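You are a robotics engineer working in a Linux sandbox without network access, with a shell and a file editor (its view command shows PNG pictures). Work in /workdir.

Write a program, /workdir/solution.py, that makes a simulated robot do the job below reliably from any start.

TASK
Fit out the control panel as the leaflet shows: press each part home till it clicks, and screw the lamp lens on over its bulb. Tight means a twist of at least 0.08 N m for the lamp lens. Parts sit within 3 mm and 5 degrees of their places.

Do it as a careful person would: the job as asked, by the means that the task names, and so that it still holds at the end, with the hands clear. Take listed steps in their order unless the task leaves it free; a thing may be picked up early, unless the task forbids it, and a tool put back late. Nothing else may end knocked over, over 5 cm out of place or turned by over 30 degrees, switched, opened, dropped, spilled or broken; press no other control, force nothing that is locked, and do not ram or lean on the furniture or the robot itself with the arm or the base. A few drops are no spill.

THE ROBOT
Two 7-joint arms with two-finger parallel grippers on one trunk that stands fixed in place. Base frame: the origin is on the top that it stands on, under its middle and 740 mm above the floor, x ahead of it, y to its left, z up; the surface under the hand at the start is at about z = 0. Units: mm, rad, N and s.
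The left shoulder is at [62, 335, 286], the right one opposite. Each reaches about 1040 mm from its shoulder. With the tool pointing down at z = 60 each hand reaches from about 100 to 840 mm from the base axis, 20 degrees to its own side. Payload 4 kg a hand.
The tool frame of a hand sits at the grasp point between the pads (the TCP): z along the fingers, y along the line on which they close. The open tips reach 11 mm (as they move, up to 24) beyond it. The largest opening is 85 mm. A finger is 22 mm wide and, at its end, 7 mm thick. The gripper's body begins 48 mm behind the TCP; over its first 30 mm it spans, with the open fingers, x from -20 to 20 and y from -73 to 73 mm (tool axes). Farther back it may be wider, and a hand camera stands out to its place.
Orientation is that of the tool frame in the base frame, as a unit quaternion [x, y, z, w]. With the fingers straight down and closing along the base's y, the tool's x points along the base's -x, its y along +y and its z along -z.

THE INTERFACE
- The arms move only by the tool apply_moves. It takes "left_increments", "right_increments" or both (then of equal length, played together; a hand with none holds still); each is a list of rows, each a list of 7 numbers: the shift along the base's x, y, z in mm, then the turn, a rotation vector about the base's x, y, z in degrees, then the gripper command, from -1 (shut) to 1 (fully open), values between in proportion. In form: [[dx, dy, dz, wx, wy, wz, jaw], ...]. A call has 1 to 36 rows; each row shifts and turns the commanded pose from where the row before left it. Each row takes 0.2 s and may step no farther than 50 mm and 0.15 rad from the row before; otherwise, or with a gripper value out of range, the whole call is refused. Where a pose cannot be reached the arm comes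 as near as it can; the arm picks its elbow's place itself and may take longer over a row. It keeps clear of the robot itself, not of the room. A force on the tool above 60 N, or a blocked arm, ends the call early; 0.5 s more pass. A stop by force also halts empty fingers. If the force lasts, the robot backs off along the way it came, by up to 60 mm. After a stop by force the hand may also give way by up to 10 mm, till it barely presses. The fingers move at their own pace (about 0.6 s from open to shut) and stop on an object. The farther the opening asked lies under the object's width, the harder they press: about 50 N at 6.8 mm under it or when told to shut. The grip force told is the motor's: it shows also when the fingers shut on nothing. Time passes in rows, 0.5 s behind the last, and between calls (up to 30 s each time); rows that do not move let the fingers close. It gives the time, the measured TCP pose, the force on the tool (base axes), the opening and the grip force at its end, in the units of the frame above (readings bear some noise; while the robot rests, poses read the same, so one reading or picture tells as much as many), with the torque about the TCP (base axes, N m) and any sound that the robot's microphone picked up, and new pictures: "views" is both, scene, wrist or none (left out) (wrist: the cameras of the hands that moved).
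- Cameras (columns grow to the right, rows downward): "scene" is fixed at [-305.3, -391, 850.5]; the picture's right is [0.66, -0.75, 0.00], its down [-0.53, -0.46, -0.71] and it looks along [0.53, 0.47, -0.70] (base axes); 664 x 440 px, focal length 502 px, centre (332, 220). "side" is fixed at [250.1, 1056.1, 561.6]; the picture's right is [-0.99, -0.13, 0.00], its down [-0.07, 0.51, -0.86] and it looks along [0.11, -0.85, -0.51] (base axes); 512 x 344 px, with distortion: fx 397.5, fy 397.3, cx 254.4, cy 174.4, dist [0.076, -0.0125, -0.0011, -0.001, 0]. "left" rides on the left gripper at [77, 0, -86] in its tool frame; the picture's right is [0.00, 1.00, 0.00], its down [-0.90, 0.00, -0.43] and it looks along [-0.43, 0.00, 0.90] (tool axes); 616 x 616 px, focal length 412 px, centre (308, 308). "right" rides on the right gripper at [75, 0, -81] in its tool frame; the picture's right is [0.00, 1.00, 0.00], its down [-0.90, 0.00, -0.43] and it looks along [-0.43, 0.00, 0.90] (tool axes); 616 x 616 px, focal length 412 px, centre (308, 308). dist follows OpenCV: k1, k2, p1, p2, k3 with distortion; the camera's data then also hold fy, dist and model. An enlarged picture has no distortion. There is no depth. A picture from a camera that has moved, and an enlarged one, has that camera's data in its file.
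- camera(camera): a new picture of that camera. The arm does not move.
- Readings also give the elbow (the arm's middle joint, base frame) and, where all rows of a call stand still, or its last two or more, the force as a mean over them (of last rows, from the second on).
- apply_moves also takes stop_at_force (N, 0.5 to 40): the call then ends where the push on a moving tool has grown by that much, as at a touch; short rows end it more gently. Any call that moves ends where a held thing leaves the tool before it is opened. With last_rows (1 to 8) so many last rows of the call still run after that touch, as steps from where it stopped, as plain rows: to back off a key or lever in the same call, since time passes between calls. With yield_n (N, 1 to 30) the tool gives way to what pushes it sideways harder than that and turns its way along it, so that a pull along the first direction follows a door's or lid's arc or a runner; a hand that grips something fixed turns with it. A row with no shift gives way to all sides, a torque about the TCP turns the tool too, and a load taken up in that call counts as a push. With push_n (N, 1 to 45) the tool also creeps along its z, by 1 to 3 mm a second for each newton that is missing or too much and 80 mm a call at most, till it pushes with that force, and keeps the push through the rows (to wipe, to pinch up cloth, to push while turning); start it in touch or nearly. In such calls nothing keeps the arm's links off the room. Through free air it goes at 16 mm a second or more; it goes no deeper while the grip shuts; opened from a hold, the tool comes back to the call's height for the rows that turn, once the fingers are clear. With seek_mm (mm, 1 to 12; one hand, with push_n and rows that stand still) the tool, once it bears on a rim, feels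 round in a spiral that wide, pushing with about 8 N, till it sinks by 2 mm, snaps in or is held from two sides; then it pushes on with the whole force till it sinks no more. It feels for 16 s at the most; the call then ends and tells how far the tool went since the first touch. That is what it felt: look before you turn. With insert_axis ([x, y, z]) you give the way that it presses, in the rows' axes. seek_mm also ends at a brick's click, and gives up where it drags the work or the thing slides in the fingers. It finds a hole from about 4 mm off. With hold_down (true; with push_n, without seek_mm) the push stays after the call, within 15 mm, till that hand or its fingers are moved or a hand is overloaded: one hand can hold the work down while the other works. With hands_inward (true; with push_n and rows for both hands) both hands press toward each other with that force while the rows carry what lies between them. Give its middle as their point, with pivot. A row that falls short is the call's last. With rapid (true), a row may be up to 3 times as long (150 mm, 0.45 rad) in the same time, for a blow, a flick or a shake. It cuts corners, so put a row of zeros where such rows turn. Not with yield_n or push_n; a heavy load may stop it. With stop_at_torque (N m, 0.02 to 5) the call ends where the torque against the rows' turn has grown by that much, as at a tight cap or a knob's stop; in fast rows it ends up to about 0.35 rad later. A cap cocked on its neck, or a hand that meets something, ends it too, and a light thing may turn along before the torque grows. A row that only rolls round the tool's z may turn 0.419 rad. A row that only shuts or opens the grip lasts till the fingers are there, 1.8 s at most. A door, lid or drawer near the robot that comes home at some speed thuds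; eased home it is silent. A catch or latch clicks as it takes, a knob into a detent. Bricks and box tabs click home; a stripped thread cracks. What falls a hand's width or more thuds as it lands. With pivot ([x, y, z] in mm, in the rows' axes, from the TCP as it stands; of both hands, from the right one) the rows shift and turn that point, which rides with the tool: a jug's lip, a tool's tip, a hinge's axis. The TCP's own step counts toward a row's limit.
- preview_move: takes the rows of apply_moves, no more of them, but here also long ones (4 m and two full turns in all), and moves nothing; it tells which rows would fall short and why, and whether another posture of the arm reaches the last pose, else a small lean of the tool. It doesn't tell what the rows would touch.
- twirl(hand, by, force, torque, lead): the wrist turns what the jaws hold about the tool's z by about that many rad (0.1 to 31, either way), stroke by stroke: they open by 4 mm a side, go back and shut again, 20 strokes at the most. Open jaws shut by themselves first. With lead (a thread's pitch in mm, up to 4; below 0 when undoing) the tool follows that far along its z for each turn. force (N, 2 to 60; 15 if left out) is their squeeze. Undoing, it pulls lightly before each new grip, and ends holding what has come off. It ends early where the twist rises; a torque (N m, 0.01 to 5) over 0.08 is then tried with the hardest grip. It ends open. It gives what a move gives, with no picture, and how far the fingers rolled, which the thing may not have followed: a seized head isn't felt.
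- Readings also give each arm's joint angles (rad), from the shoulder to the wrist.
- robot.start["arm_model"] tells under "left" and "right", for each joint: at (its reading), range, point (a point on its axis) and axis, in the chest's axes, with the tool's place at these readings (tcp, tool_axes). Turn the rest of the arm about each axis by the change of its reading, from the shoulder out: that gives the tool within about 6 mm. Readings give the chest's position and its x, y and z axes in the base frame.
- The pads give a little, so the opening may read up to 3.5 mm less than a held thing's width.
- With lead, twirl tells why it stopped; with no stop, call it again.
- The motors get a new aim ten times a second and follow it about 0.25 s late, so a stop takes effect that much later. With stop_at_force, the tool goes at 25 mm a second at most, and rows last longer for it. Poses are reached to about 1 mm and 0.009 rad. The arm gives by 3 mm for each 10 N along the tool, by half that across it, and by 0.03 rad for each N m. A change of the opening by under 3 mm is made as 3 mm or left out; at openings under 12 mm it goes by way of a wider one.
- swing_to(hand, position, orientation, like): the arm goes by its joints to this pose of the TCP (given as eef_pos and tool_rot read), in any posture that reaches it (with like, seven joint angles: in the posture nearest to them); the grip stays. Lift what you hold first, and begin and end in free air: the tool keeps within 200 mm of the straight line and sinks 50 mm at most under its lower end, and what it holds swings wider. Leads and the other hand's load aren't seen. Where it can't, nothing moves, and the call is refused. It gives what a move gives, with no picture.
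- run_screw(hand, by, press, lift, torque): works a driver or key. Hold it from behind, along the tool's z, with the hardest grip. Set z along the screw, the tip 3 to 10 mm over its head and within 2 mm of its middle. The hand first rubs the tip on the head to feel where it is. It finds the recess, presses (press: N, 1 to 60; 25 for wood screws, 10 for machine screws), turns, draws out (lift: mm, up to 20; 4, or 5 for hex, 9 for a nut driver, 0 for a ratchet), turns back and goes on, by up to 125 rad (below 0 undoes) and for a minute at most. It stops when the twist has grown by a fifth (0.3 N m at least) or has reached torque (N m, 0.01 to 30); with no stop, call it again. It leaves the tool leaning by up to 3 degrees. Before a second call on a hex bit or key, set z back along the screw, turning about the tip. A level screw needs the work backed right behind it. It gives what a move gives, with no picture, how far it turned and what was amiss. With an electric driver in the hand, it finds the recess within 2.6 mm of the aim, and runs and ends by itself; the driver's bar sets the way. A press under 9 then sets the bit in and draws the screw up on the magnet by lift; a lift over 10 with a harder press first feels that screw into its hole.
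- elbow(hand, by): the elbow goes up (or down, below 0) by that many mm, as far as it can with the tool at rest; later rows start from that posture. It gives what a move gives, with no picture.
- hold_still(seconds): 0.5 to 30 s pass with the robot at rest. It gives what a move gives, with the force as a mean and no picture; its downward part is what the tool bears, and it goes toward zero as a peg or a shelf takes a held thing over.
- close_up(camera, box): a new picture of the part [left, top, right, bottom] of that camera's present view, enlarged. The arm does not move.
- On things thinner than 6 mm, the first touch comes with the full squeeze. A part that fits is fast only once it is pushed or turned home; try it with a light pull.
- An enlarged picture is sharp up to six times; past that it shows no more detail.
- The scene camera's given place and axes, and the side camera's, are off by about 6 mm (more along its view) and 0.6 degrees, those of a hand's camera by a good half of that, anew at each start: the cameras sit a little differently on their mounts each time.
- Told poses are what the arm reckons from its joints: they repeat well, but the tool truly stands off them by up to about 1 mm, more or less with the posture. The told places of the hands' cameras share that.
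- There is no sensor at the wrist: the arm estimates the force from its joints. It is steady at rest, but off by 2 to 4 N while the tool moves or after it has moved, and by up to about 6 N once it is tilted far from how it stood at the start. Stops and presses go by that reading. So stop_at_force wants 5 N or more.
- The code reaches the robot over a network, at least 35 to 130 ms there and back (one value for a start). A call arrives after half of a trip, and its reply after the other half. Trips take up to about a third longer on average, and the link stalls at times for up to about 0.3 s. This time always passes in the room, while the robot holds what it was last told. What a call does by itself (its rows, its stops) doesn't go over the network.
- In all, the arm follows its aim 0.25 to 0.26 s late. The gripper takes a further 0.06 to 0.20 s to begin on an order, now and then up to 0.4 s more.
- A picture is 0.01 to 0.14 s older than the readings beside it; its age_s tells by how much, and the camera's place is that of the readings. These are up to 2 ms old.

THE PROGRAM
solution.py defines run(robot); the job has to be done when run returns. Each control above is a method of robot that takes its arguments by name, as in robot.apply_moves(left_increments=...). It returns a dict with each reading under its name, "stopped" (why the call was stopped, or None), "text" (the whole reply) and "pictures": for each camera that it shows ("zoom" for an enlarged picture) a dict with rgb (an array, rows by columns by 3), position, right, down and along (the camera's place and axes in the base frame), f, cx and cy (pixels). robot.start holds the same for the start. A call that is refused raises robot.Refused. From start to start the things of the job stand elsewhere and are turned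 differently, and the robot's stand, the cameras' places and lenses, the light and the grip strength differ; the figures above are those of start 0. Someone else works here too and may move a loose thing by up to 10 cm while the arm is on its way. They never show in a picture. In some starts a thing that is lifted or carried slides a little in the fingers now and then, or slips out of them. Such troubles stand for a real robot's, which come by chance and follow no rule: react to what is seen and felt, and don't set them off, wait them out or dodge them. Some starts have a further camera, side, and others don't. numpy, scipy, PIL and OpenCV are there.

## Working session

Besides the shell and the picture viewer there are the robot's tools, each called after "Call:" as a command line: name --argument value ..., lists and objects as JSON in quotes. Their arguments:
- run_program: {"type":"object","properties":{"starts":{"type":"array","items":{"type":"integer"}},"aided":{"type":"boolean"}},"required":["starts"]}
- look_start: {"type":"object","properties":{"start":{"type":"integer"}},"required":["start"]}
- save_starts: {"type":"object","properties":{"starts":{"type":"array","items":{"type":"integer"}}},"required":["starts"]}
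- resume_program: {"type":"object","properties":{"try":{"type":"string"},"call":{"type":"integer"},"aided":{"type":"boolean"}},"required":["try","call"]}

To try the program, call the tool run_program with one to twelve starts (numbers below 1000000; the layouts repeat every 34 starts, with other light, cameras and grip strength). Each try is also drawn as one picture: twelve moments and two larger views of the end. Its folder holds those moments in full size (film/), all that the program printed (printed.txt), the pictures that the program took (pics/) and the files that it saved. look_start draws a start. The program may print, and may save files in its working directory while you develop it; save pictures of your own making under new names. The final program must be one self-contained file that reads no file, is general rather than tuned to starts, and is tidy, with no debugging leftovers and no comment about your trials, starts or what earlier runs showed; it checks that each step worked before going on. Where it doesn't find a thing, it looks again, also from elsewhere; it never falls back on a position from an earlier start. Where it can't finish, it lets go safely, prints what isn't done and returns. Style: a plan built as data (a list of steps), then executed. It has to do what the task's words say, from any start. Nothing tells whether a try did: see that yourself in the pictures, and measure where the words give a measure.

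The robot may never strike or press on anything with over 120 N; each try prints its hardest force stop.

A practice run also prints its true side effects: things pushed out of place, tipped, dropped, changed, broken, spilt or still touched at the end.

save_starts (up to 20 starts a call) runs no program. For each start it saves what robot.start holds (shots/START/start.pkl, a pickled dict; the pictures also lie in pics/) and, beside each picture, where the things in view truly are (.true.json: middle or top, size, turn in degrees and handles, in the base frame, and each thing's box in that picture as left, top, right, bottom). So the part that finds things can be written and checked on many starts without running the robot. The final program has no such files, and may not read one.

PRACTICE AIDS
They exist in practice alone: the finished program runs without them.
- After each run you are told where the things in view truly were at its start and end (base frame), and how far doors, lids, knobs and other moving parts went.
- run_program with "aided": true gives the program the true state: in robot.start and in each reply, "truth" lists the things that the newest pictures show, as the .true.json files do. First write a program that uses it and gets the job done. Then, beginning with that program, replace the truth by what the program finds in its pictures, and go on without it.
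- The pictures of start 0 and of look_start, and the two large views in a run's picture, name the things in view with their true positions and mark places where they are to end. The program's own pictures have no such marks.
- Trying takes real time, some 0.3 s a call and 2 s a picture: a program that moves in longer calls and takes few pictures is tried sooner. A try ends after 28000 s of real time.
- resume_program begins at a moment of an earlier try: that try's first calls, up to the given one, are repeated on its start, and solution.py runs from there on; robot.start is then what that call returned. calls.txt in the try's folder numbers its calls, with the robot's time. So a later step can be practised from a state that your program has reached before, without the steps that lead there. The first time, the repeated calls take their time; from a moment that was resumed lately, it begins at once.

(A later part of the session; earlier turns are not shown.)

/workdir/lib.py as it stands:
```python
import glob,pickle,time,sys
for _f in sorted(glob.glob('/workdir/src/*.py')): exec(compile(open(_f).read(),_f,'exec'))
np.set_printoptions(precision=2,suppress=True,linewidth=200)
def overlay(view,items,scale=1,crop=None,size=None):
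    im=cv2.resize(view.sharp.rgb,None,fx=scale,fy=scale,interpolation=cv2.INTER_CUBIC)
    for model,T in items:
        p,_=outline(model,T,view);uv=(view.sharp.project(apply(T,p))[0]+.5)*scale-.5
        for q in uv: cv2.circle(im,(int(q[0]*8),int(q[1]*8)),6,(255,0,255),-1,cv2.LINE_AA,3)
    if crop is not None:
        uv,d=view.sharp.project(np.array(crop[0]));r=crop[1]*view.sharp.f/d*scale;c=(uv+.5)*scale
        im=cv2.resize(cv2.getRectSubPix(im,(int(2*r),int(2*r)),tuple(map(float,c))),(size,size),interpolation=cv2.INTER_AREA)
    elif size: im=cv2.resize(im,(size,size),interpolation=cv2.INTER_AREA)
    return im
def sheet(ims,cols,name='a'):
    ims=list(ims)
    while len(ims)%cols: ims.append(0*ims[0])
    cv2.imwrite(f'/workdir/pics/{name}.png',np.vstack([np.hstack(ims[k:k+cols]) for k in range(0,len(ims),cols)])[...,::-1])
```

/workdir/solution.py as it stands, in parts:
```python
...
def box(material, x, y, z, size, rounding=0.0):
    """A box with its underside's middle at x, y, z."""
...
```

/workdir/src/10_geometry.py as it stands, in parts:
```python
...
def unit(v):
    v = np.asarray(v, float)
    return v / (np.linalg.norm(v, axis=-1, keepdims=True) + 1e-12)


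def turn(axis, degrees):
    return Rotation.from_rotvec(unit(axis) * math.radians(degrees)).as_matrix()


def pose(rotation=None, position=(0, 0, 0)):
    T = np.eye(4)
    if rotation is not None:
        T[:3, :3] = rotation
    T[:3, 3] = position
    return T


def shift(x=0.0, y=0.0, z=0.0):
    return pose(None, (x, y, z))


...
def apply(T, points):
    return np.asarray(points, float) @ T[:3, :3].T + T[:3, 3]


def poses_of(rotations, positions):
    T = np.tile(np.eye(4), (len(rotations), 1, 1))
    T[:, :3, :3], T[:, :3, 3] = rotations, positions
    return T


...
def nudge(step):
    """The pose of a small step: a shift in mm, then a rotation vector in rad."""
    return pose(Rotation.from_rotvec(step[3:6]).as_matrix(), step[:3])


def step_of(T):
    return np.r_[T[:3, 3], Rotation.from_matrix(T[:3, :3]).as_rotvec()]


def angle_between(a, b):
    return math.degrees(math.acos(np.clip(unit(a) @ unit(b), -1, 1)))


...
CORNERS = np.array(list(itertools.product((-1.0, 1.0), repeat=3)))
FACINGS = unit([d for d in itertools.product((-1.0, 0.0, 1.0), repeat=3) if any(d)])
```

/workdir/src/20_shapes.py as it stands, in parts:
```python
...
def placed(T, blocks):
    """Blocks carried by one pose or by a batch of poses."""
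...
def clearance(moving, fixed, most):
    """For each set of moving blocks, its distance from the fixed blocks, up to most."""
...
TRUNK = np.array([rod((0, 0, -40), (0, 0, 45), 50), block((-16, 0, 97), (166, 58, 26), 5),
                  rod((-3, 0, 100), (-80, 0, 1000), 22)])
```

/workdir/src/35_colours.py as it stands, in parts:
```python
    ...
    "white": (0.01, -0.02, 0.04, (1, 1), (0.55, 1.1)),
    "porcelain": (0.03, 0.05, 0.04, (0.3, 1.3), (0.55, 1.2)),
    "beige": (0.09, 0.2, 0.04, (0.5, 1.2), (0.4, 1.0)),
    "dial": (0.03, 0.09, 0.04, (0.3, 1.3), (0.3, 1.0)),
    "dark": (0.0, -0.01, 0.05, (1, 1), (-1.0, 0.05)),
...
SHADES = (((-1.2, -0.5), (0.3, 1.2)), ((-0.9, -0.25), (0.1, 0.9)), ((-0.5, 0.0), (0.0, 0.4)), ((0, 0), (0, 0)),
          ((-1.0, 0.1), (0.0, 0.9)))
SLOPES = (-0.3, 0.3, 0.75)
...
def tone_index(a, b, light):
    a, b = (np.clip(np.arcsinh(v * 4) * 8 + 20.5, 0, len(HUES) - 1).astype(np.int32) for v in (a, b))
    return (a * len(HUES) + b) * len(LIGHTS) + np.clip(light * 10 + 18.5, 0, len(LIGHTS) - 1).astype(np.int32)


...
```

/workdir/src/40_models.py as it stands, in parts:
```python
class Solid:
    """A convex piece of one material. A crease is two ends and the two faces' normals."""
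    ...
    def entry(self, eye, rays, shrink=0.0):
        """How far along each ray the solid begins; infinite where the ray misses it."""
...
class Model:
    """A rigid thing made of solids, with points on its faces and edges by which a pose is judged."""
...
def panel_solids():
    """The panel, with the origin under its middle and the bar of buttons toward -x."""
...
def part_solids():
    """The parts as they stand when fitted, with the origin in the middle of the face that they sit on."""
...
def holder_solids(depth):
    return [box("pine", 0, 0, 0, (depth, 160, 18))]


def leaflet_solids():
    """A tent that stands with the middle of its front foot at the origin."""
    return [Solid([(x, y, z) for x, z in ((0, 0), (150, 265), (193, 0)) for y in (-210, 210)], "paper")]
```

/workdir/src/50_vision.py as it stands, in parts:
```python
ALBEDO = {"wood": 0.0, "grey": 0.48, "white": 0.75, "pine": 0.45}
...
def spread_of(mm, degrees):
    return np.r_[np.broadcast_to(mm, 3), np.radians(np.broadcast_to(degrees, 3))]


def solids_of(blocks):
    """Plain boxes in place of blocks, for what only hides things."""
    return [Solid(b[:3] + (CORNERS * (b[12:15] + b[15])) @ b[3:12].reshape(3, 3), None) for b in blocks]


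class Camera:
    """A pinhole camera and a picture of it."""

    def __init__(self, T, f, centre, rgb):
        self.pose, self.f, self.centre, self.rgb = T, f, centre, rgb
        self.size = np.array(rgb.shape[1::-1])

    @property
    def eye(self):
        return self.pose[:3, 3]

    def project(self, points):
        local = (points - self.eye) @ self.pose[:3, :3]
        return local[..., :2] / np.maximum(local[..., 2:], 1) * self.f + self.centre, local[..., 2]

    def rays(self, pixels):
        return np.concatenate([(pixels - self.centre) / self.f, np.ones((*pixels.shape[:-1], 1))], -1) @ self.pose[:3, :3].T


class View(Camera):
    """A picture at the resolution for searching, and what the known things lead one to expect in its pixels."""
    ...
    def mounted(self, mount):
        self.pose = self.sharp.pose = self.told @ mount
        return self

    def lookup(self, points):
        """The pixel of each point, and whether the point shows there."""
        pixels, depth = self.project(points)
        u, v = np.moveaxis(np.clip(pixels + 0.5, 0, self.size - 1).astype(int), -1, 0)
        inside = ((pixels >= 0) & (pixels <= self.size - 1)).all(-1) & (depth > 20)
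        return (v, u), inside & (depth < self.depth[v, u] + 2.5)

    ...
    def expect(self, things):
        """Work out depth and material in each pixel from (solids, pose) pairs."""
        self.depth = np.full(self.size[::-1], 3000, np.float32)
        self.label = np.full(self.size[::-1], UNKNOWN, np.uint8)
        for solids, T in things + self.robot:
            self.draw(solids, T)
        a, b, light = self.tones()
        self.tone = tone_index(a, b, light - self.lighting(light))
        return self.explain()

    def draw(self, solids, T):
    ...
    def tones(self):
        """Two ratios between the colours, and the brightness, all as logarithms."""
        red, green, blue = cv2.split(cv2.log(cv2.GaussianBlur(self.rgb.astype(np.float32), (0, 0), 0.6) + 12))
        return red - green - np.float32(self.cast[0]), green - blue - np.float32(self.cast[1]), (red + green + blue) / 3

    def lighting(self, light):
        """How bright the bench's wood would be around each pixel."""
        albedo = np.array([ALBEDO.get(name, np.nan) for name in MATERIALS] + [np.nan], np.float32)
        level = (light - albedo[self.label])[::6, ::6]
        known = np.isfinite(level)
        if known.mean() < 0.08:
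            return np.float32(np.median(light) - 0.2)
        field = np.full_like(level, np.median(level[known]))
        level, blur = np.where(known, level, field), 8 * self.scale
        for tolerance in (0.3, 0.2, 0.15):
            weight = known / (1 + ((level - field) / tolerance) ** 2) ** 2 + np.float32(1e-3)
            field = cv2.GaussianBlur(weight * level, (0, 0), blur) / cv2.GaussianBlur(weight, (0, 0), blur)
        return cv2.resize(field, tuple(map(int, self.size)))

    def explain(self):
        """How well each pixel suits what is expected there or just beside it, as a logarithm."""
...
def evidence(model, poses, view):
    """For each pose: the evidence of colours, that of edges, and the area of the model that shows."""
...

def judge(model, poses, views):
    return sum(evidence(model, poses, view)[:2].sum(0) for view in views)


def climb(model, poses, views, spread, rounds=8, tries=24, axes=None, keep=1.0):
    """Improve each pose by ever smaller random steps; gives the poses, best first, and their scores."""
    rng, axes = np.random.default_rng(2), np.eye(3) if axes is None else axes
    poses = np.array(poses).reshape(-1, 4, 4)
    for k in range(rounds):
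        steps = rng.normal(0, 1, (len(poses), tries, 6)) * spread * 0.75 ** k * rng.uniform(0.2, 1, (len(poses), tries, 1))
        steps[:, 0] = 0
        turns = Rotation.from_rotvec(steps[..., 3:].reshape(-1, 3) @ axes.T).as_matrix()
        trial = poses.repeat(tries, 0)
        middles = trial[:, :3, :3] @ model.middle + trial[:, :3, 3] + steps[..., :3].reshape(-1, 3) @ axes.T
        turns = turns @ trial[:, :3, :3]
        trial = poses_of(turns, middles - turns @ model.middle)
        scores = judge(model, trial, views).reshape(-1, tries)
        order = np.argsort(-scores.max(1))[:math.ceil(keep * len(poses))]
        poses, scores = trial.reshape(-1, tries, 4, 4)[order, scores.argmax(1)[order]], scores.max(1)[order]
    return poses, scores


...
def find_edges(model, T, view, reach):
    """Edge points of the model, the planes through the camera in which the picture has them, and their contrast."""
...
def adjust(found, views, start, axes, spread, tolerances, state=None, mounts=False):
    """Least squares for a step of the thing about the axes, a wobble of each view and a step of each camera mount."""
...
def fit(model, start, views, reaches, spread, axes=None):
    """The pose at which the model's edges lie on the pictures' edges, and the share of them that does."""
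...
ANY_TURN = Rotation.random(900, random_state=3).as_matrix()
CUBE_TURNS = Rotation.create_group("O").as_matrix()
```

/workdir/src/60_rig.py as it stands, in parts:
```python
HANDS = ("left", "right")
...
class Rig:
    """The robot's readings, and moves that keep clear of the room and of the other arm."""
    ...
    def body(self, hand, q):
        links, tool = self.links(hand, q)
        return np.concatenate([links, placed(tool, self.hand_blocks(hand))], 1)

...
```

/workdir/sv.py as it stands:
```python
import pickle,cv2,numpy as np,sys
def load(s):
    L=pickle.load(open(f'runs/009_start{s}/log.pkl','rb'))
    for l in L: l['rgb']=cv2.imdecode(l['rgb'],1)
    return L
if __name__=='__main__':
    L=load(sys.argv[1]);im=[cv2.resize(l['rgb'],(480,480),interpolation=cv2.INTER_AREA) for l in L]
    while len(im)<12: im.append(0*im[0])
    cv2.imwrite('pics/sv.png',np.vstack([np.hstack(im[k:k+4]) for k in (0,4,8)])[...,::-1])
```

View /workdir/pics/a.png

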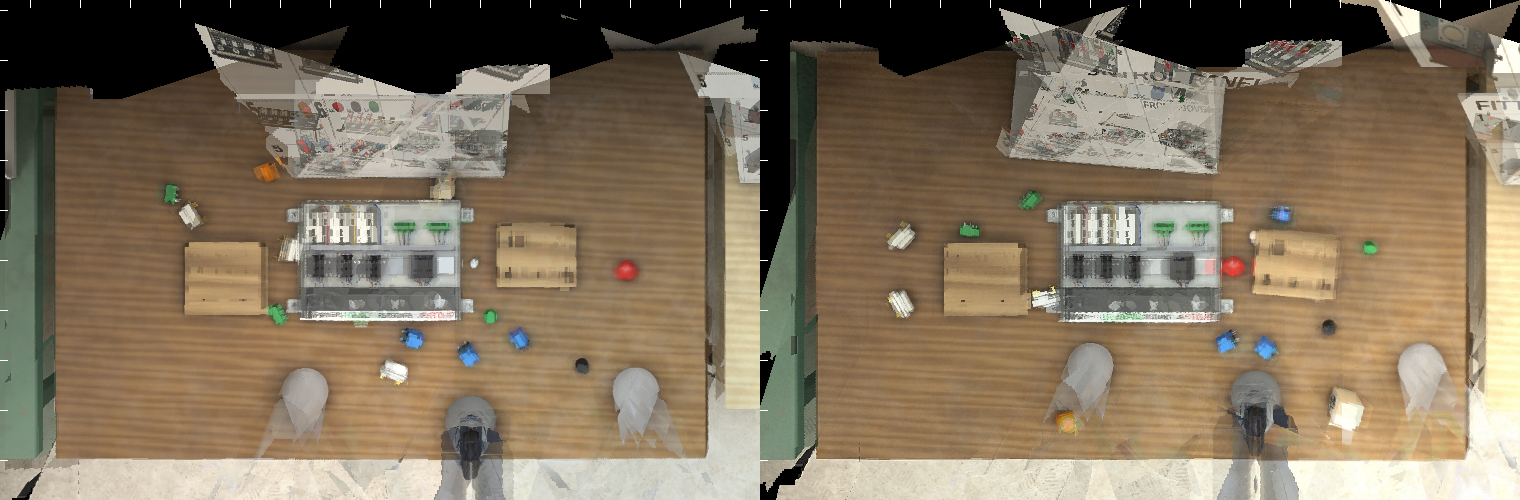

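```bash
cd /workdir && python3 - <<'E'
s=open('/workdir/src/50_vision.py').read()
a=s.index('def solids_of');b=s.index('class Camera')
s=s[:a]+'''def screens(blocks):
    """Blocks as (solids, pose) pairs, for what only hides things."""
    return [([Solid((CORNERS[:, None] * b[12:15] + b[15] * FACINGS).reshape(-1, 3), None)],
             pose(b[3:12].reshape(3, 3).T, b[:3])) for b in blocks]


'''+s[b:]
a=s.index('def judge(');b=s.index('def climb(')
s=s[:a]+'''def judge(model, poses, views):
    """The evidence for each pose, less a charge for sinking into the bench."""
    sunk = np.maximum(-1.5 - (poses[:, 2, :3] @ model.points.T).min(1) - poses[:, 2, 3], 0)
    colours, edges, area = sum(evidence(model, poses, view) for view in views)
    return colours + edges - 0.1 * sunk * area * (model.radius < 60)


'''+s[b:]
s+='''LYING_TURNS = np.array([turn(Z, yaw) @ R for yaw in range(0, 90, 10) for R in CUBE_TURNS])


def centred(model, turns, middles):
    return poses_of(turns, middles - turns @ model.middle)


def best_poses(model, poses, views, count):
    return poses[np.argsort(-judge(model, poses, views))[:count]]


def sharpen(model, poses, views, reaches=(2, 1.5, 1, 0.6)):
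    """Fit the edges from several poses; gives the best fit and the share of its edges that show."""
    fits = [fit(model, T, views, reaches, spread_of(3, 8)) for T in poses]
    colours, edges, area = sum(evidence(model, np.array([T for T, _ in fits]), view) for view in views)
    return fits[np.argmax(colours + edges + np.mean(area) * np.array([share for _, share in fits]))]


def locate(model, middle, views, guesses=()):
    """The pose of a part that lies about at this place in any attitude, and the share of its edges that show."""
    lying = centred(model, LYING_TURNS, middle)
    lying[:, 2, 3] = -(LYING_TURNS[:, 2] @ model.corners.T).min(1)
    seeds = [best_poses(model, centred(model, ANY_TURN, middle), views, 20), best_poses(model, lying, views, 20)]
    poses, _ = climb(model, np.vstack(seeds + [np.reshape(guesses, (-1, 4, 4))]), views, spread_of(5, 12), 8, 16, keep=0.75)
    first, _ = fit(model, poses[0], views, (2, 1.5), spread_of(3, 8))
    turned = centred(model, first[:3, :3] @ CUBE_TURNS, apply(first, model.middle))
    poses, _ = climb(model, np.vstack([turned, poses]), views, spread_of(2.5, 8), 7, 16, keep=0.75)
    return sharpen(model, poses[:3], views)
'''
open('/workdir/src/50_vision.py','w').write(s)
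E
cat > src/55_bench.py <<'E'
BENCH_LOW, BENCH_HIGH = np.array([-395.0, -648.0]), np.array([410.0, 648.0])
HERE = np.eye(4)


class Thing:
    def __init__(self, kind, model, T):
        self.kind, self.model, self.pose = kind, model, T
        self.seat = None

    @property
    def middle(self):
        return apply(self.pose, self.model.middle)

    @property
    def blocks(self):
        return placed(self.pose, self.model.blocks)


def grid_of(*ranges):
    return np.stack(np.meshgrid(*ranges, indexing="ij"), -1)


def flat_poses(xs, ys, yaws):
    grid = grid_of(xs, ys, np.radians(yaws)).reshape(-1, 3)
    return poses_of(Rotation.from_rotvec(grid * Z).as_matrix(), grid * [1, 1, 0])


class Bench:
    """What is known of the bench: the panel, the furniture around it and the parts."""

    def __init__(self):
        self.models = {kind: Model(solids, 120 if kind == "bulb" else 240) for kind, solids in part_solids().items()}
        self.panel_model = Model(panel_solids(), 1000)
        self.panel, self.furniture, self.parts = None, [], []
        self.mounts = {hand: np.eye(4) for hand in HANDS}
        self.casts = {hand: np.zeros(2) for hand in HANDS}

    def things(self, without=()):
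        return [thing for thing in [self.panel] + self.furniture + self.parts if thing and thing not in without]

    def scenery(self, without=()):
        if self.panel:
            top = [box("wood", *(BENCH_LOW + BENCH_HIGH) / 2, -30, (*(BENCH_HIGH - BENCH_LOW), 30))], self.panel.pose
        else:
            top = [box("wood", 330, 0, -30, (700, 1000, 30))], HERE
        return [top] + [(thing.model.solids, thing.pose) for thing in self.things(without)]

    def prepare(self, views, without=()):
        """Bring views up to date with the calibration and with what is known."""
        for view in views:
            view.cast = self.casts.get(view.hand, view.cast)
            view.mounted(self.mounts.get(view.hand, HERE)).expect(self.scenery(without))
        return views

    def balance(self, views, material):
        """Learn the colour cast of each camera from a material that fills much of its pictures."""
        for hand in {view.hand for view in views}:
            own = [view for view in views if view.hand == hand]
            hues = np.vstack([np.dstack(view.tones()[:2])[view.label == MATERIALS.index(material)] for view in own])
            if len(hues) > 2000:
                self.casts[hand] = own[0].cast + np.median(hues, axis=0) - COLOURS[material][:2]

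    def find_panel(self, views):
        self.balance(self.prepare(views), "wood")
        self.prepare(views)
        model, poses = self.panel_model, flat_poses(np.arange(200, 451, 14), np.arange(-400, 401, 14), (-12, 0, 12))
        poses, _ = climb(model, best_poses(model, poses, views, 12), views, spread_of((8, 8, 0), (0, 0, 5)), keep=0.7)
        if max(self.panel_in(view, poses[0])[1] for view in views) > 0.5:
            self.panel = Thing("panel", model, poses[0])
        return self.panel

    def panel_in(self, view, T):
        """The panel's pose as one view has it, and the share of its edges that show."""
        if evidence(self.panel_model, T[None], view)[2, 0] < 15000:
            return T, 0
        poses, _ = climb(self.panel_model, [T] * 5, [view], spread_of((6, 6, 10), (0.3, 0.3, 1)), 11, 24, keep=0.8)
        return fit(self.panel_model, poses[0], [view], (3, 2, 1.5, 1), spread_of(10, 1))

    def calibrate(self, views):
        """Find the panel's exact pose together with the true places of the hands' cameras."""
        T, used, found = self.panel.pose, [], []
        for view in self.prepare(views, [self.panel]):
            seen, share = self.panel_in(view, T)
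            if share > 0.5:
                used.append(view)
                found.append(find_edges(self.panel_model, seen, view, 1))
        for view in used:
            view.mounted(HERE)
        self.panel.pose, state = adjust(found, used, T, T, spread_of((30, 30, 1.5), (0.1, 0.1, 10)),
                                        (30, 10, 3, 1, 0.5, 0.3, 0.3), mounts=True)
        self.mounts = {"left": nudge(state[-12:-6]), "right": nudge(state[-6:])}
        self.balance(self.prepare(used), "grey")
        return used

    def find_furniture(self, views):
        """The leaflet behind the panel and the wooden holder on either side of it."""
        self.furniture = []
        self.prepare(views)
        for kind, solids, xs, ys in (("leaflet", leaflet_solids(), (120, 260), (-160, 160)),
                                     ("holder", holder_solids(140), (-160, 120), (230, 450)),
                                     ("holder", holder_solids(124), (-120, 160), (-450, -230))):
            model = Model(solids, 500)
            poses = self.panel.pose @ flat_poses(np.arange(*xs, 14), np.arange(*ys, 14), (-16, -8, 0, 8, 16))
            near = self.best_views(views, model, poses[len(poses) // 2], 6)
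            poses, _ = climb(model, best_poses(model, poses, near, 10), near, spread_of((8, 8, 0), (0, 0, 5)), 10, keep=0.7)
            T, share = fit(model, poses[0], near, (3, 2, 1.5), spread_of((5, 5, 0.1), (0.05, 0.05, 3)))
            self.furniture.append(Thing(kind, model, T))
            self.furniture[-1].share = share

    @staticmethod
    def best_views(views, model, T, count):
        """The views that show most of a thing at this pose, with different directions preferred."""
        middle = apply(T, model.middle)
        ways = unit([view.eye - middle for view in views])
        points = apply(T, model.points[::4]) * [1, 1, 0] + Z * np.maximum(apply(T, model.points[::4])[:, 2:], 3)
        shown = np.array([view.lookup(points)[1].mean() for view in views])
        merit = shown ** 3 * [view.f / np.linalg.norm(view.eye - middle) for view in views] * (shown > 0.25)
        chosen = []
        while len(chosen) < count and merit.max() > 0:
            chosen.append(views[merit.argmax()])
            way, merit[merit.argmax()] = ways[merit.argmax()], 0
            merit *= np.clip(np.linalg.norm(ways - way, axis=1) / 0.5, 0.3, 1)
        return chosen

    def blobs(self, kind, views, count):
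        """Places where the views agree on the colour of this kind of part."""
        model, step = self.models[kind], 4.0
        grid = grid_of(*(np.arange(a, b, step) for a, b in zip(BENCH_LOW, BENCH_HIGH)), model.size.min() * 0.6 + np.array([0, 12, 26]))
        grid = apply(self.panel.pose, grid)
        total, seen = np.zeros((2, *grid.shape[:-1]), np.float32)
        for view in views:
            gain = FAVOUR[MATERIALS.index(model.solids[0].material), 2:4].max(0).take(view.tone) - view.usual
            width = max(3, round(0.6 * np.median(model.size) * view.scale))
            pixel, shown = view.lookup(grid)
            total += shown * np.maximum(cv2.blur(np.maximum(gain, -0.6), (width, width)), -0.5)[pixel]
            seen += shown
        mean = total / (seen + 0.7)
        level, mean, places = mean.argmax(2), mean.max(2), []
        while len(places) < count and mean.max() > 0.15:
            i, j = np.unravel_index(mean.argmax(), mean.shape)
            places.append(grid[i, j, level[i, j]])
            mean[np.linalg.norm(grid[:, :, 0, :2] - places[-1][:2], axis=2) < max(14, 0.75 * model.radius)] = 0
        return places

    @staticmethod
    def trust(model, T, share, views):
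        """How well the views bear out a pose; parts that are truly there come to about 1."""
        colours, edges, area = sum(evidence(model, T[None], view) for view in views)[:, 0]
        return 0.5 * colours / (area + 100) + 0.8 * share

    def missing(self, kind):
        return len(SEATS[kind]) - sum(part.kind == kind for part in self.parts)

    def find_parts(self, views):
        """Add the parts that the views show and that are not known yet."""
        self.prepare(views)
        found = []
        for kind, model in self.models.items():
            for place in self.blobs(kind, views, self.missing(kind) + 3) if self.missing(kind) else ():
                near = self.best_views(views, model, pose(None, place - model.middle), 4)
                if near:
                    T, share = locate(model, place, near)
                    found.append((self.trust(model, T, share, near), Thing(kind, model, T)))
        self.log = found
        for trust, part in sorted(found, key=lambda entry: -entry[0] * (entry[1].model.radius / 25) ** 0.3):
            others = np.vstack([thing.blocks for thing in self.things() if thing.kind not in ("leaflet", "holder")])
            if trust > 0.5 and self.missing(part.kind) and clearance(part.blocks[:1], others, 1)[0] > -4:
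                part.trust = trust
                self.parts.append(part)
E
cat > t_find.py <<'E'
exec(open('lib.py').read())
import sv,tab
NAME={'porcelain fuse':'fuse','link plug':'link plug','blue relay':'relay','brake timer':'timer','pilot bulb':'bulb','lamp lens':'lens','green button head':'green button','black button head':'black button','red button head':'red button'}
def views_of(s):
    st=pickle.load(open(f'shots/{s}/start.pkl','rb'));rig=Rig(type('R',(),dict(start=st)),lambda:np.empty((0,16)));V=[]
    for l in sv.load(s):
        v=View(l,l['hand'],480);rig.reading=dict(st,**{h+'_grip_width':l['w'][h] for h in HANDS})
        v.robot=screens(np.vstack([TRUNK,rig.columns]+[rig.body(h,l['qs'][h])[0] for h in HANDS]));V.append(v)
    return V
def compare(B,s,V,ims):
    tr=[t for t in tab.things(s) if t['name'] in NAME]
    for p in B.parts:
        c=apply(p.pose,(p.model.low+p.model.high)/2);o=[t for t in tr if NAME[t['name']]==p.kind]
        t=min(o,key=lambda t:np.linalg.norm(c-t['centre'])) if o else None
        e=np.linalg.norm(c-t['centre']) if t else 999;dt=angle_between(p.pose[:3,2],Z)-t['tilt'] if t else 0
        if e>2.5 or abs(dt)>6 or p.trust<.8:
            print(f'   {p.kind} {c.round()} err {e:.1f} dtilt {dt:.0f} trust {p.trust:.2f}')
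            near=B.best_views(V,p.model,p.pose,2);ims+=[overlay(v,[(p.model,p.pose)],4,(c,45),200) for v in near]
    print('   missing',{k:B.missing(k) for k in SEATS if B.missing(k)},'rejected',[(p.kind,round(t,2),p.middle.round()) for t,p in B.log if p not in B.parts and t>.5 and min(np.linalg.norm(p.middle-q.middle) for q in B.parts)>25])
if __name__=='__main__':
  ims=[];t=time.time();B0=Bench();print(time.time()-t)
  for s in map(int,sys.argv[1:]):
    import copy;B=copy.copy(B0);B.parts=[];B.casts=dict(B.casts)
    t=[time.time()];V=views_of(s);t+=[time.time()];B.find_panel([V[0],V[6]]);t+=[time.time()];u=B.calibrate(V);t+=[time.time()];B.find_furniture(V);t+=[time.time()];B.find_parts(V);t+=[time.time()]
    print(s,B.panel.pose[:3,3],len(u),[(f.pose[:2,3].round(),round(np.degrees(step_of(f.pose)[5])),round(f.share,2)) for f in B.furniture],np.diff(t),flush=True)
    compare(B,s,V,ims)
    pickle.dump((B.panel.pose,B.mounts,B.casts,[(f.kind,f.pose) for f in B.furniture],[(p.kind,p.pose) for p in B.parts]),open(f'found_{s}.pkl','wb'))
  if ims: sheet(ims[:80],10)
E
sed -i 's/^np.set_printoptions(precision=2,/np.set_printoptions(legacy="1.25",precision=2,/' lib.py
python3 t_find.py 0 7 12 18
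```

```text
3.640106439590454Traceback (most recent call last):
  File "/workdir/t_find.py", line 24, in <module>
    t=[time.time()];V=views_of(s);t+=[time.time()];B.find_panel([V[0],V[6]]);t+=[time.time()];u=B.calibrate(V);t+=[time.time()];B.find_furniture(V);t+=[time.time()];B.find_parts(V);t+=[time.time()]
                                                                                                ~~~~~~~~~~~^^^
  File "/workdir/src/55_bench.py", line 81, in calibrate
    T, used, found = self.panel.pose, [], []
                     ^^^^^^^^^^^^^^^
AttributeError: 'NoneType' object has no attribute 'pose'
```

```bash
cd /workdir && cat > t1.py <<'E'
exec(open('t_find.py').read().split("if __name__")[0])
B=Bench();V=views_of(0);B.find_panel([V[0],V[6]]);print(B.casts)
T=shift(320,179,0);print([evidence(B.panel_model,T[None],v).ravel() for v in (V[0],V[6])],B.panel_in(V[0],T))
model, poses = B.panel_model, flat_poses(np.arange(200, 451, 14), np.arange(-400, 401, 14), (-12, 0, 12))
P=best_poses(model,poses,[V[0],V[6]],5);print(P[:,:3,3],judge(model,P,[V[0],V[6]]))
v=V[0];sheet([v.rgb,np.dstack([v.label*15]*3),np.dstack([np.clip(v.depth/3,0,255).astype('u1')]*3)],3)
E
python3 t1.py
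```

```text
{'left': array([-0.13, -0.1 ]), 'right': array([-0.05, -0.01])}
[array([-139544.28,    2360.71,   71000.3 ], dtype=float32), array([10673.39,  -747.07, 10092.35], dtype=float32)] (array([[  1.  ,  -0.01,   0.  , 313.64],
       [  0.01,   1.  ,   0.  , 183.07],
       [ -0.  ,  -0.  ,   1.  , -41.22],
       [  0.  ,   0.  ,   0.  ,   1.  ]]), 0.2528402)
[[312. 314.   0.]
 [438. 398.  -0.]
 [438. 356.  -0.]
 [438. 370.  -0.]
 [312. 286.   0.]] [-131432.89 -133117.83 -134592.19 -135172.   -135244.56]
```

```bash
cd /workdir && python3 - <<'E'
s=open('/workdir/src/55_bench.py').read()
s=s.replace('''            if len(hues) > 2000:
                self.casts[hand] = own[0].cast + np.median(hues, axis=0) - COLOURS[material][:2]
''','''            hues, cast = hues - COLOURS[material][:2], np.zeros(2)
            for tolerance in (0.18, 0.12, 0.1, 0.08):
                alike = hues[np.linalg.norm(hues - cast, axis=1) < tolerance]
                cast = np.median(alike, axis=0) if len(alike) > 2000 else cast
            self.casts[hand] = own[0].cast + cast
''')
open('/workdir/src/55_bench.py','w').write(s)
s=open('/workdir/src/50_vision.py').read()
a=s.index('    def lighting');b=s.index('        if known.mean()')
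s=s[:a]+'''    def lighting(self, a, b, light):
        """How bright the bench's wood would be around each pixel."""
        usual = np.array([(*COLOURS[name][:2], ALBEDO.get(name, np.nan)) for name in MATERIALS] + [(0, 0, np.nan)], np.float32)
        miss = np.dstack([a, b, light])[::6, ::6] - usual[self.label[::6, ::6]]
        level = miss[..., 2]
        known = np.isfinite(level) & (np.hypot(miss[..., 0], miss[..., 1]) < 0.15)
'''+s[b:]
s=s.replace("self.lighting(light)","self.lighting(a, b, light)")
open('/workdir/src/50_vision.py','w').write(s)
E
python3 t_find.py 0 7 12 18
```

```text
3.7685093879699707
0 [320.65 178.45  -0.25] 7 [(array([489., 142.]), 0, 0.58), (array([287., 489.]), 0, 0.98), (array([ 331., -132.]), 0, 0.99)] [ 1.03  0.67  2.26  1.91 14.89]
   red button [ 301. -315.   15.] err 3.8 dtilt 177 trust 1.58
   link plug [455. 593.   6.] err 2.6 dtilt 1 trust 1.32
   green button [210. -41.  10.] err 3.0 dtilt 1 trust 1.46
   link plug [217. 381.   6.] err 2.6 dtilt 1 trust 1.30
   missing {'bulb': 1} rejected [('fuse', 0.67, array([ 661., -478.,   33.]))]
7 [ 320.43 -119.54   -0.  ] 9 [(array([ 519., -140.]), 0, 0.39), (array([286., 190.]), 0, 0.97), (array([ 330., -429.]), 0, 0.93)] [ 1.01  0.72  2.86  1.84 15.94]
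   red button [ 131. -261.   15.] err 3.3 dtilt 178 trust 1.57
   timer [  39. -516.   22.] err 0.9 dtilt -0 trust 0.63
   black button [ 285. -599.    9.] err 1.0 dtilt 5 trust 0.77
   missing {'bulb': 1} rejected [('black button', 0.6, array([238., 126.,   6.]))]
12 [320.   -20.64  -0.25] 7 [(array([533., -11.]), 2, 0.29), (array([285., 291.]), 0, 0.93), (array([ 330., -330.]), 0, 0.95)] [ 0.93  0.73  2.73  2.19 15.48]
   red button [ 361. -210.   15.] err 3.0 dtilt 176 trust 1.56
   missing {'timer': 1, 'bulb': 1} rejected [('fuse', 0.53, array([ 535., -185.,   10.]))]
18 [270.79 228.71  -0.01] 8 [(array([462., 283.]), -5, 0.81), (array([236., 539.]), 0, 0.96), (array([264., -80.]), -5, 0.98)] [ 0.92  0.63  2.26  1.86 14.8 ]
   red button [260.  42.  15.] err 3.6 dtilt 178 trust 1.59
   lens [-43. 382.  13.] err 3.5 dtilt -0 trust 1.34
   black button [ 139. -148.    8.] err 1.6 dtilt 1 trust 0.74
   missing {'timer': 1, 'bulb': 1} rejected [('fuse', 0.53, array([ -19., -184.,   27.]))]
```

```bash
cd /workdir && cat > t1.py <<'E'
exec(open('t_find.py').read().split("if __name__")[0])
B=Bench();ims=[]
def restore(B,s):
    T,B.mounts,B.casts,F,P=pickle.load(open(f'found_{s}.pkl','rb'));B.panel=Thing('panel',B.panel_model,T);B.parts=[]
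    B.furniture=[Thing(k,Model(so,500),t) for (k,t),so in zip(F,(leaflet_solids(),holder_solids(140),holder_solids(124)))]
    return P
for s in (0,7,12,18):
    V=views_of(s);restore(B,s);B.prepare(V)
    for t in tab.things(s):
        k=NAME.get(t['name'])
        if k not in('bulb','timer'): continue
        m=B.models[k];c=np.array(t['centre']);near=B.best_views(V,m,pose(None,c-m.middle),4)
        T,sh=locate(m,c,near);print(s,k,c,[round(np.linalg.norm(p-c)) for p in B.blobs(k,V,6)],apply(T,m.middle),round(sh,2),sum(evidence(m,T[None],v) for v in near).ravel(),round(B.trust(m,T,sh,near),2))
        for v in near[:2]:
            ims.append(overlay(v,[(m,T)],4,(c,45),230))
            g=FAVOUR[MATERIALS.index(m.solids[0].material),3].take(v.tone)-v.usual;o=v.sharp.rgb;v.sharp.rgb=np.clip(np.dstack([-g/3,g/1.6,0*g])*255,0,255).astype('u1');ims.append(overlay(v,[],4,(c,45),230));v.sharp.rgb=o
sheet(ims,8)
E
python3 t1.py
```

```text
0 timer [461.  53.  29.] [10, 567, 27, 500] [463.73  51.11  31.01] 0.81 [ 7545.93  2622.26 13553.34] 0.93
0 bulb [317.  -9.   7.] [258, 256, 273, 368, 4, 364] [313.21  -8.84   7.85] 0.54 [1432.44  372.5  1128.57] 1.01
7 timer [  38. -517.   22.] [12, 897, 35] [  40.19 -518.88   22.22] 0.76 [  827.92  2991.26 13898.71] 0.63
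7 bulb [ 362. -216.   11.] [554, 466, 543, 480, 482, 557] [ 362.39 -214.41   17.11] 0.57 [-58.48 262.88 941.92] 0.42
12 timer [434. -69.  37.] [484] [433.89 -69.64  38.3 ] 0.63 [  864.67  2837.27 13400.18] 0.54
12 bulb [  49. -249.    7.] [723, 737, 545, 532, 709, 748] [  52.48 -252.74    9.59] 0.87 [1003.45  379.15  835.94] 1.23
18 timer [  -9. -175.   22.] [932] [  -6.73 -173.16   24.37] 0.79 [-1788.37  2821.81 13910.81] 0.57
18 bulb [316.   4.   7.] [447, 699, 685, 694, 697, 705] [321.65   3.31   8.9 ] 0.79 [1260.47  511.2  1189.87] 1.12
```

View /workdir/pics/a.png

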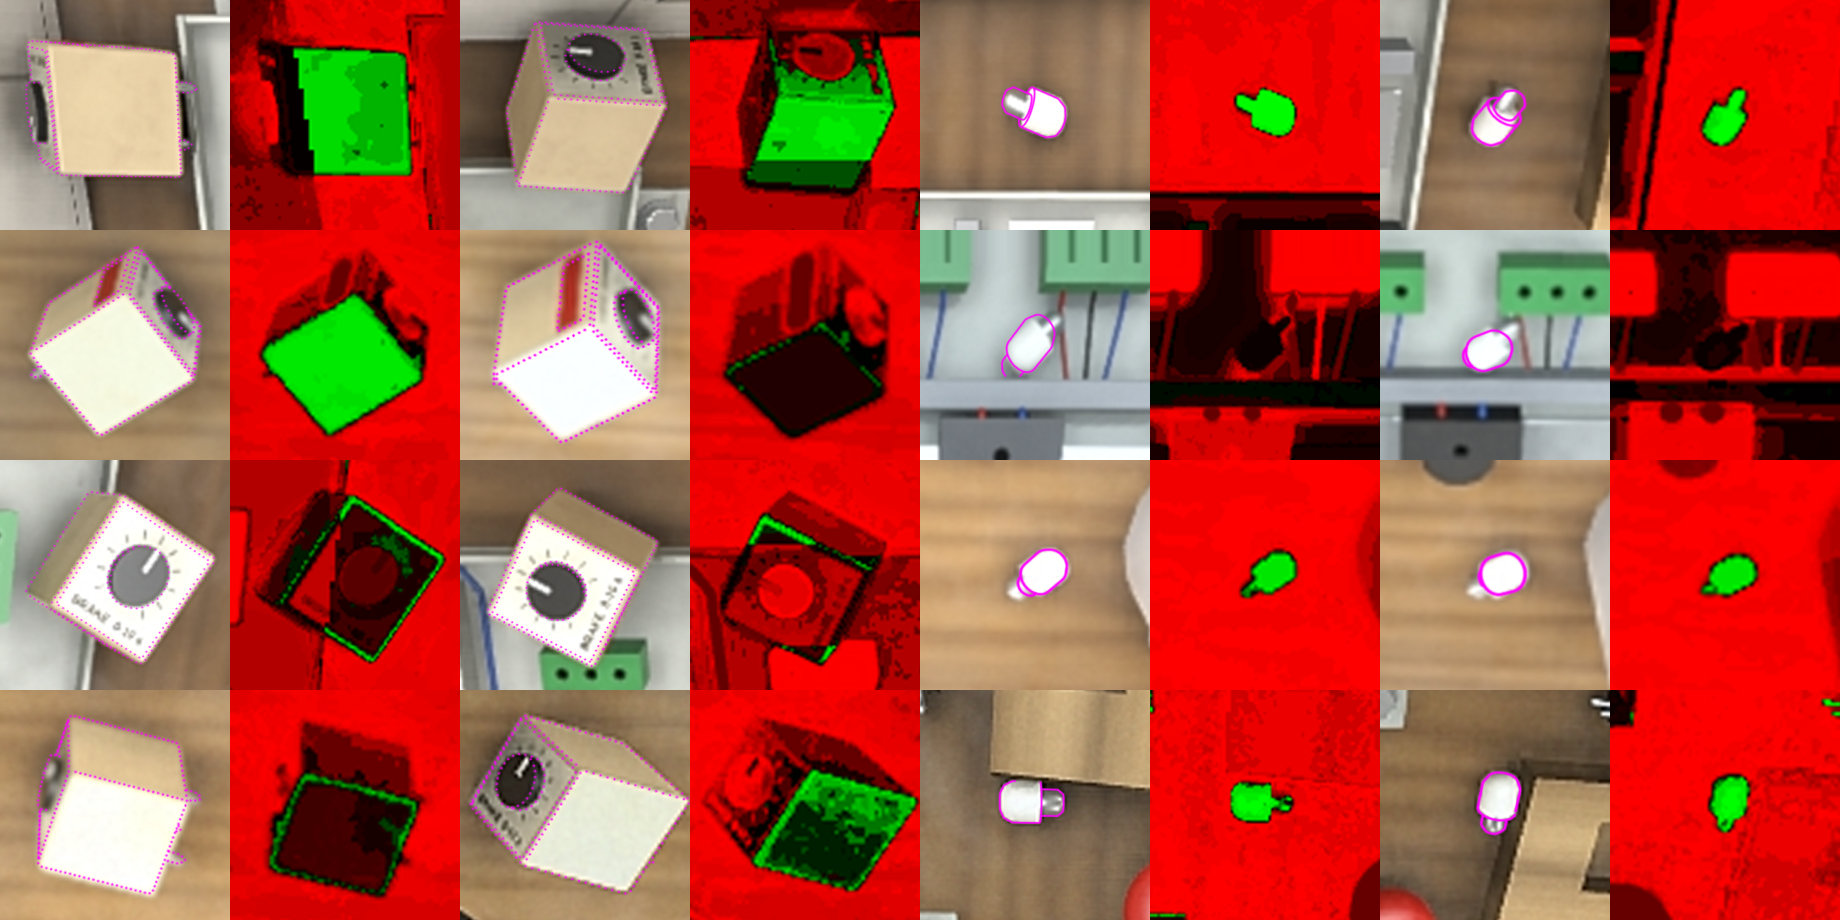

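```bash
cd /workdir && python3 - <<'E'
s=open('/workdir/src/50_vision.py').read()
s=s.replace('''        self.tone = tone_index(a, b, light - self.lighting(a, b, light))
''','''        light = light - self.lighting(a, b, light)
        blown = np.clip((self.rgb.min(2) - np.float32(238)) / 14, 0, 1)
        self.tone = tone_index(a * (1 - blown), b * (1 - blown), light + blown * np.maximum(0.95 - light, 0))
''')
open('/workdir/src/50_vision.py','w').write(s)
s=open('/workdir/src/35_colours.py').read()
s=s.replace('"beige": (0.09, 0.2, 0.04, (0.5, 1.2), (0.4, 1.0))','"beige": (0.09, 0.2, 0.04, (0.0, 1.2), (0.4, 1.1))').replace('"dial": (0.03, 0.09, 0.04, (0.3, 1.3), (0.3, 1.0))','"dial": (0.03, 0.07, 0.04, (0.0, 1.3), (0.4, 1.1))').replace('(0.3, 1.3), (0.55, 1.2))','(0.0, 1.3), (0.5, 1.2))').replace('((-1.0, 0.1), (0.0, 0.9))','((-1.0, 0.0), (0.0, 0.9))')
open('/workdir/src/35_colours.py','w').write(s)
s=open('/workdir/src/55_bench.py').read()
a=s.index('    def find_parts')
s=s[:a]+'''    def find_parts(self, views):
        """Add the parts that the views show and that are not known yet; the plainest colours come last."""
        self.prepare(views)
        self.log = []
        for kinds in (("relay", "red button", "lens", "link plug", "green button"), ("timer", "fuse"), ("black button", "bulb")):
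            found = []
            for kind in filter(self.missing, kinds):
                model = self.models[kind]
                for place in self.blobs(kind, views, self.missing(kind) + 3):
                    near = self.best_views(views, model, pose(None, place - model.middle), 4)
                    if near:
                        T, share = locate(model, place, near)
                        found.append((self.trust(model, T, share, near), Thing(kind, model, T)))
            self.log += found
            for trust, part in sorted(found, key=lambda entry: -entry[0]):
                others = np.vstack([thing.blocks for thing in self.things() if thing.kind not in ("leaflet", "holder")])
                if trust > 0.5 and self.missing(part.kind) and clearance(part.blocks[:1], others, 1)[0] > -4:
                    part.trust = trust
                    self.parts.append(part)
                    for view in views:
                        view.draw(part.model.solids, part.pose)
            for view in views:
                view.explain()
'''
open('/workdir/src/55_bench.py','w').write(s)
E
(python3 t_find.py 0 1 5 6 7 9 > o1.txt; cp pics/a.png pics/b.png) & sleep 5; python3 t_find.py 12 14 16 18 24 28 > o2.txt; wait; cat o1.txt o2.txt | grep -v "red button.*trust"
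```

```text
3.925426721572876
0 [320.62 178.5   -0.26] 7 [(array([489., 142.]), 0, 0.58), (array([287., 489.]), 0, 0.98), (array([ 331., -132.]), 0, 0.99)] [ 1.    1.08  2.69  2.06 15.53]
   green button [210. -41.  10.] err 3.0 dtilt 1 trust 1.45
   link plug [455. 593.   6.] err 2.5 dtilt 1 trust 1.32
   link plug [217. 381.   6.] err 2.6 dtilt 1 trust 1.29
   missing {} rejected [('fuse', 0.91, array([ 677., -470.,   34.])), ('bulb', 1.0, array([ 657., -470.,   33.])), ('bulb', 1.01, array([ 658., -469.,   31.])), ('bulb', 0.88, array([ 680., -473.,   36.]))]
1 [ 319.9  -120.93   -0.26] 9 [(array([ 479., -177.]), 0, 0.65), (array([285., 189.]), 0, 0.96), (array([ 330., -430.]), 0, 0.9)] [ 0.98  2.66  3.22  2.18 17.43]
   missing {'bulb': 1} rejected [('black button', 0.51, array([394.,   3.,  10.])), ('bulb', 0.65, array([293.,   6.,  10.]))]
5 [ 320.97 -220.34    0.07] 8 [(array([ 506., -250.]), -3, 0.8), (array([477., 240.]), -8, 0.07), (array([ 331., -531.]), 0, 0.96)] [ 1.34  1.44  3.8   3.52 18.34]
   bulb [ 504. -588.    7.] err 5.7 dtilt -33 trust 0.92
   missing {} rejected []
6 [269.64 -70.14   0.32] 8 [(array([ 441., -110.]), 7, 0.44), (array([235., 240.]), 0, 0.96), (array([ 280., -380.]), 0, 0.96)] [ 1.22  1.68  4.09  3.11 19.69]
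   black button [ 92. -51.   9.] err 0.9 dtilt 0 trust 0.74
   missing {} rejected [('black button', 0.64, array([  5., 332.,  37.])), ('black button', 0.6, array([ 15., 344.,  13.]))]
7 [ 320.43 -119.54   -0.  ] 9 [(array([ 523., -143.]), 2, 0.57), (array([286., 190.]), 0, 0.97), (array([ 330., -429.]), 0, 0.93)] [ 1.26  0.95  3.35  2.3  19.46]
   black button [ 285. -599.    9.] err 1.0 dtilt 5 trust 0.77
   bulb [ 524. -245.    9.] err 164.7 dtilt 42 trust 0.53
   missing {} rejected []
9 [319.31  79.95   0.08] 8 [(array([510., 141.]), 3, 0.73), (array([285., 390.]), 0, 0.96), (array([ 329., -230.]), 0, 0.96)] [ 1.23  2.54  4.44  2.93 16.95]
   bulb [ 104. -173.    8.] err 5.8 dtilt -42 trust 0.99
   black button [ 439. -184.    9.] err 1.5 dtilt 3 trust 0.75
   missing {} rejected []
5.513299942016602
12 [320.03 -20.65  -0.25] 7 [(array([528.,   5.]), -1, 0.83), (array([285., 291.]), 0, 0.93), (array([ 330., -330.]), 0, 0.95)] [ 1.55  1.19  5.06  4.12 18.8 ]
   bulb [  49. -250.    7.] err 1.0 dtilt -10 trust 1.24
   missing {'timer': 1} rejected [('fuse', 0.71, array([ 645., -227.,   25.])), ('black button', 0.58, array([391.,  52.,  13.])), ('bulb', 0.67, array([ 549., -211.,   38.])), ('bulb', 0.63, array([ 531., -209.,   10.]))]
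14 [ 321.09 -121.02   -0.11] 8 [(array([497., -80.]), -5, 0.37), (array([290., 160.]), -6, 0.93), (array([ 330., -431.]), 0, 0.94)] [ 1.06  2.57  3.91  3.72 19.45]
   green button [ 148. -158.    7.] err 999.0 dtilt 0 trust 1.48
   timer [ 273. -591.   24.] err 2.7 dtilt 1 trust 1.02
   bulb [ 187. -367.    7.] err 1.1 dtilt -7 trust 1.21
   black button [ 421. -568.   11.] err 3.4 dtilt 3 trust 0.77
   missing {} rejected [('bulb', 0.8, array([507., 117.,   6.])), ('bulb', 0.76, array([506., 104.,   6.])), ('bulb', 0.68, array([504.,  83.,   7.]))]
16 [320.08  80.1   -0.22] 7 [(array([465.,  76.]), -1, 0.94), (array([286., 390.]), 0, 0.94), (array([ 366., -201.]), -2, 0.93)] [ 0.99  0.87  4.75  3.65 18.65]
   relay [388. -92.  26.] err 0.2 dtilt -2 trust 0.77
   fuse [530. 360.  14.] err 2.5 dtilt -2 trust 1.11
   bulb [ 229. -398.    8.] err 0.9 dtilt -22 trust 1.14
   black button [ 229. -188.    7.] err 1.0 dtilt 3 trust 0.67
   missing {} rejected [('black button', 0.52, array([400., 101.,   9.])), ('black button', 0.56, array([ 415., -137.,    5.])), ('bulb', 0.63, array([295., 202.,  13.]))]
18 [270.78 228.7   -0.02] 8 [(array([462., 283.]), -5, 0.81), (array([236., 539.]), 0, 0.96), (array([264., -81.]), -5, 0.98)] [ 1.02  2.48  2.89  2.4  20.42]
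   lens [-42. 382.  13.] err 2.8 dtilt 0 trust 1.35
   timer [  -7. -176.   25.] err 3.3 dtilt 1 trust 0.89
   black button [ 139. -148.    8.] err 1.5 dtilt 1 trust 0.74
   missing {} rejected []
24 [ 319.99 -220.41   -0.05] 7 [(array([ 512., -182.]), 0, 0.49), (array([288.,  69.]), 3, 0.95), (array([ 330., -531.]), 0, 0.98)] [ 1.    0.99  2.95  2.14 17.59]
   lens [ 123. -186.   15.] err 999.0 dtilt 0 trust 1.13
   fuse [142.  34.  13.] err 0.8 dtilt 6 trust 1.07
   missing {} rejected [('bulb', 0.66, array([ 508., -385.,    8.])), ('bulb', 0.66, array([ 508., -375.,    8.])), ('bulb', 0.53, array([ 509., -343.,    7.]))]
28 [319.02  79.54   0.11] 8 [(array([500., 136.]), 5, 0.92), (array([285., 390.]), 0, 0.94), (array([ 329., -230.]), 0, 0.98)] [ 1.    1.33  4.53  3.14 17.2 ]
   relay [ 282. -369.   13.] err 2.5 dtilt 0 trust 1.03
   bulb [ 131. -288.    9.] err 999.0 dtilt 0 trust 1.09
   black button [ 457. -145.    9.] err 2.1 dtilt 2 trust 0.78
   missing {} rejected [('black button', 0.77, array([386., 101.,  12.]))]
```

```bash
cd /workdir && cat >> t_find.py <<'E'
E
cat > t_base.py <<'E'
exec(open('t_find.py').read().split("if __name__")[0])
def restore(B,s):
    T,B.mounts,B.casts,F,P=pickle.load(open(f'found_{s}.pkl','rb'));B.panel=Thing('panel',B.panel_model,T);B.parts=[]
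    B.furniture=[Thing(k,Model(so,500),t) for (k,t),so in zip(F,(leaflet_solids(),holder_solids(140),holder_solids(124)))]
    return P
E
cat > t1.py <<'E'
exec(open('t_base.py').read())
B=Bench();ims=[]
for s,I in ((16,(1,4,7,10)),(6,(1,4,7,10)),(5,(0,1,2,4))):
    V=views_of(s);restore(B,s);B.prepare(V,B.furniture)
    for i in I: ims.append(overlay(V[i],[(f.model,f.pose) for f in B.furniture],size=480))
sheet(ims,4)
E
python3 t1.py
```

```text
(no output)
```

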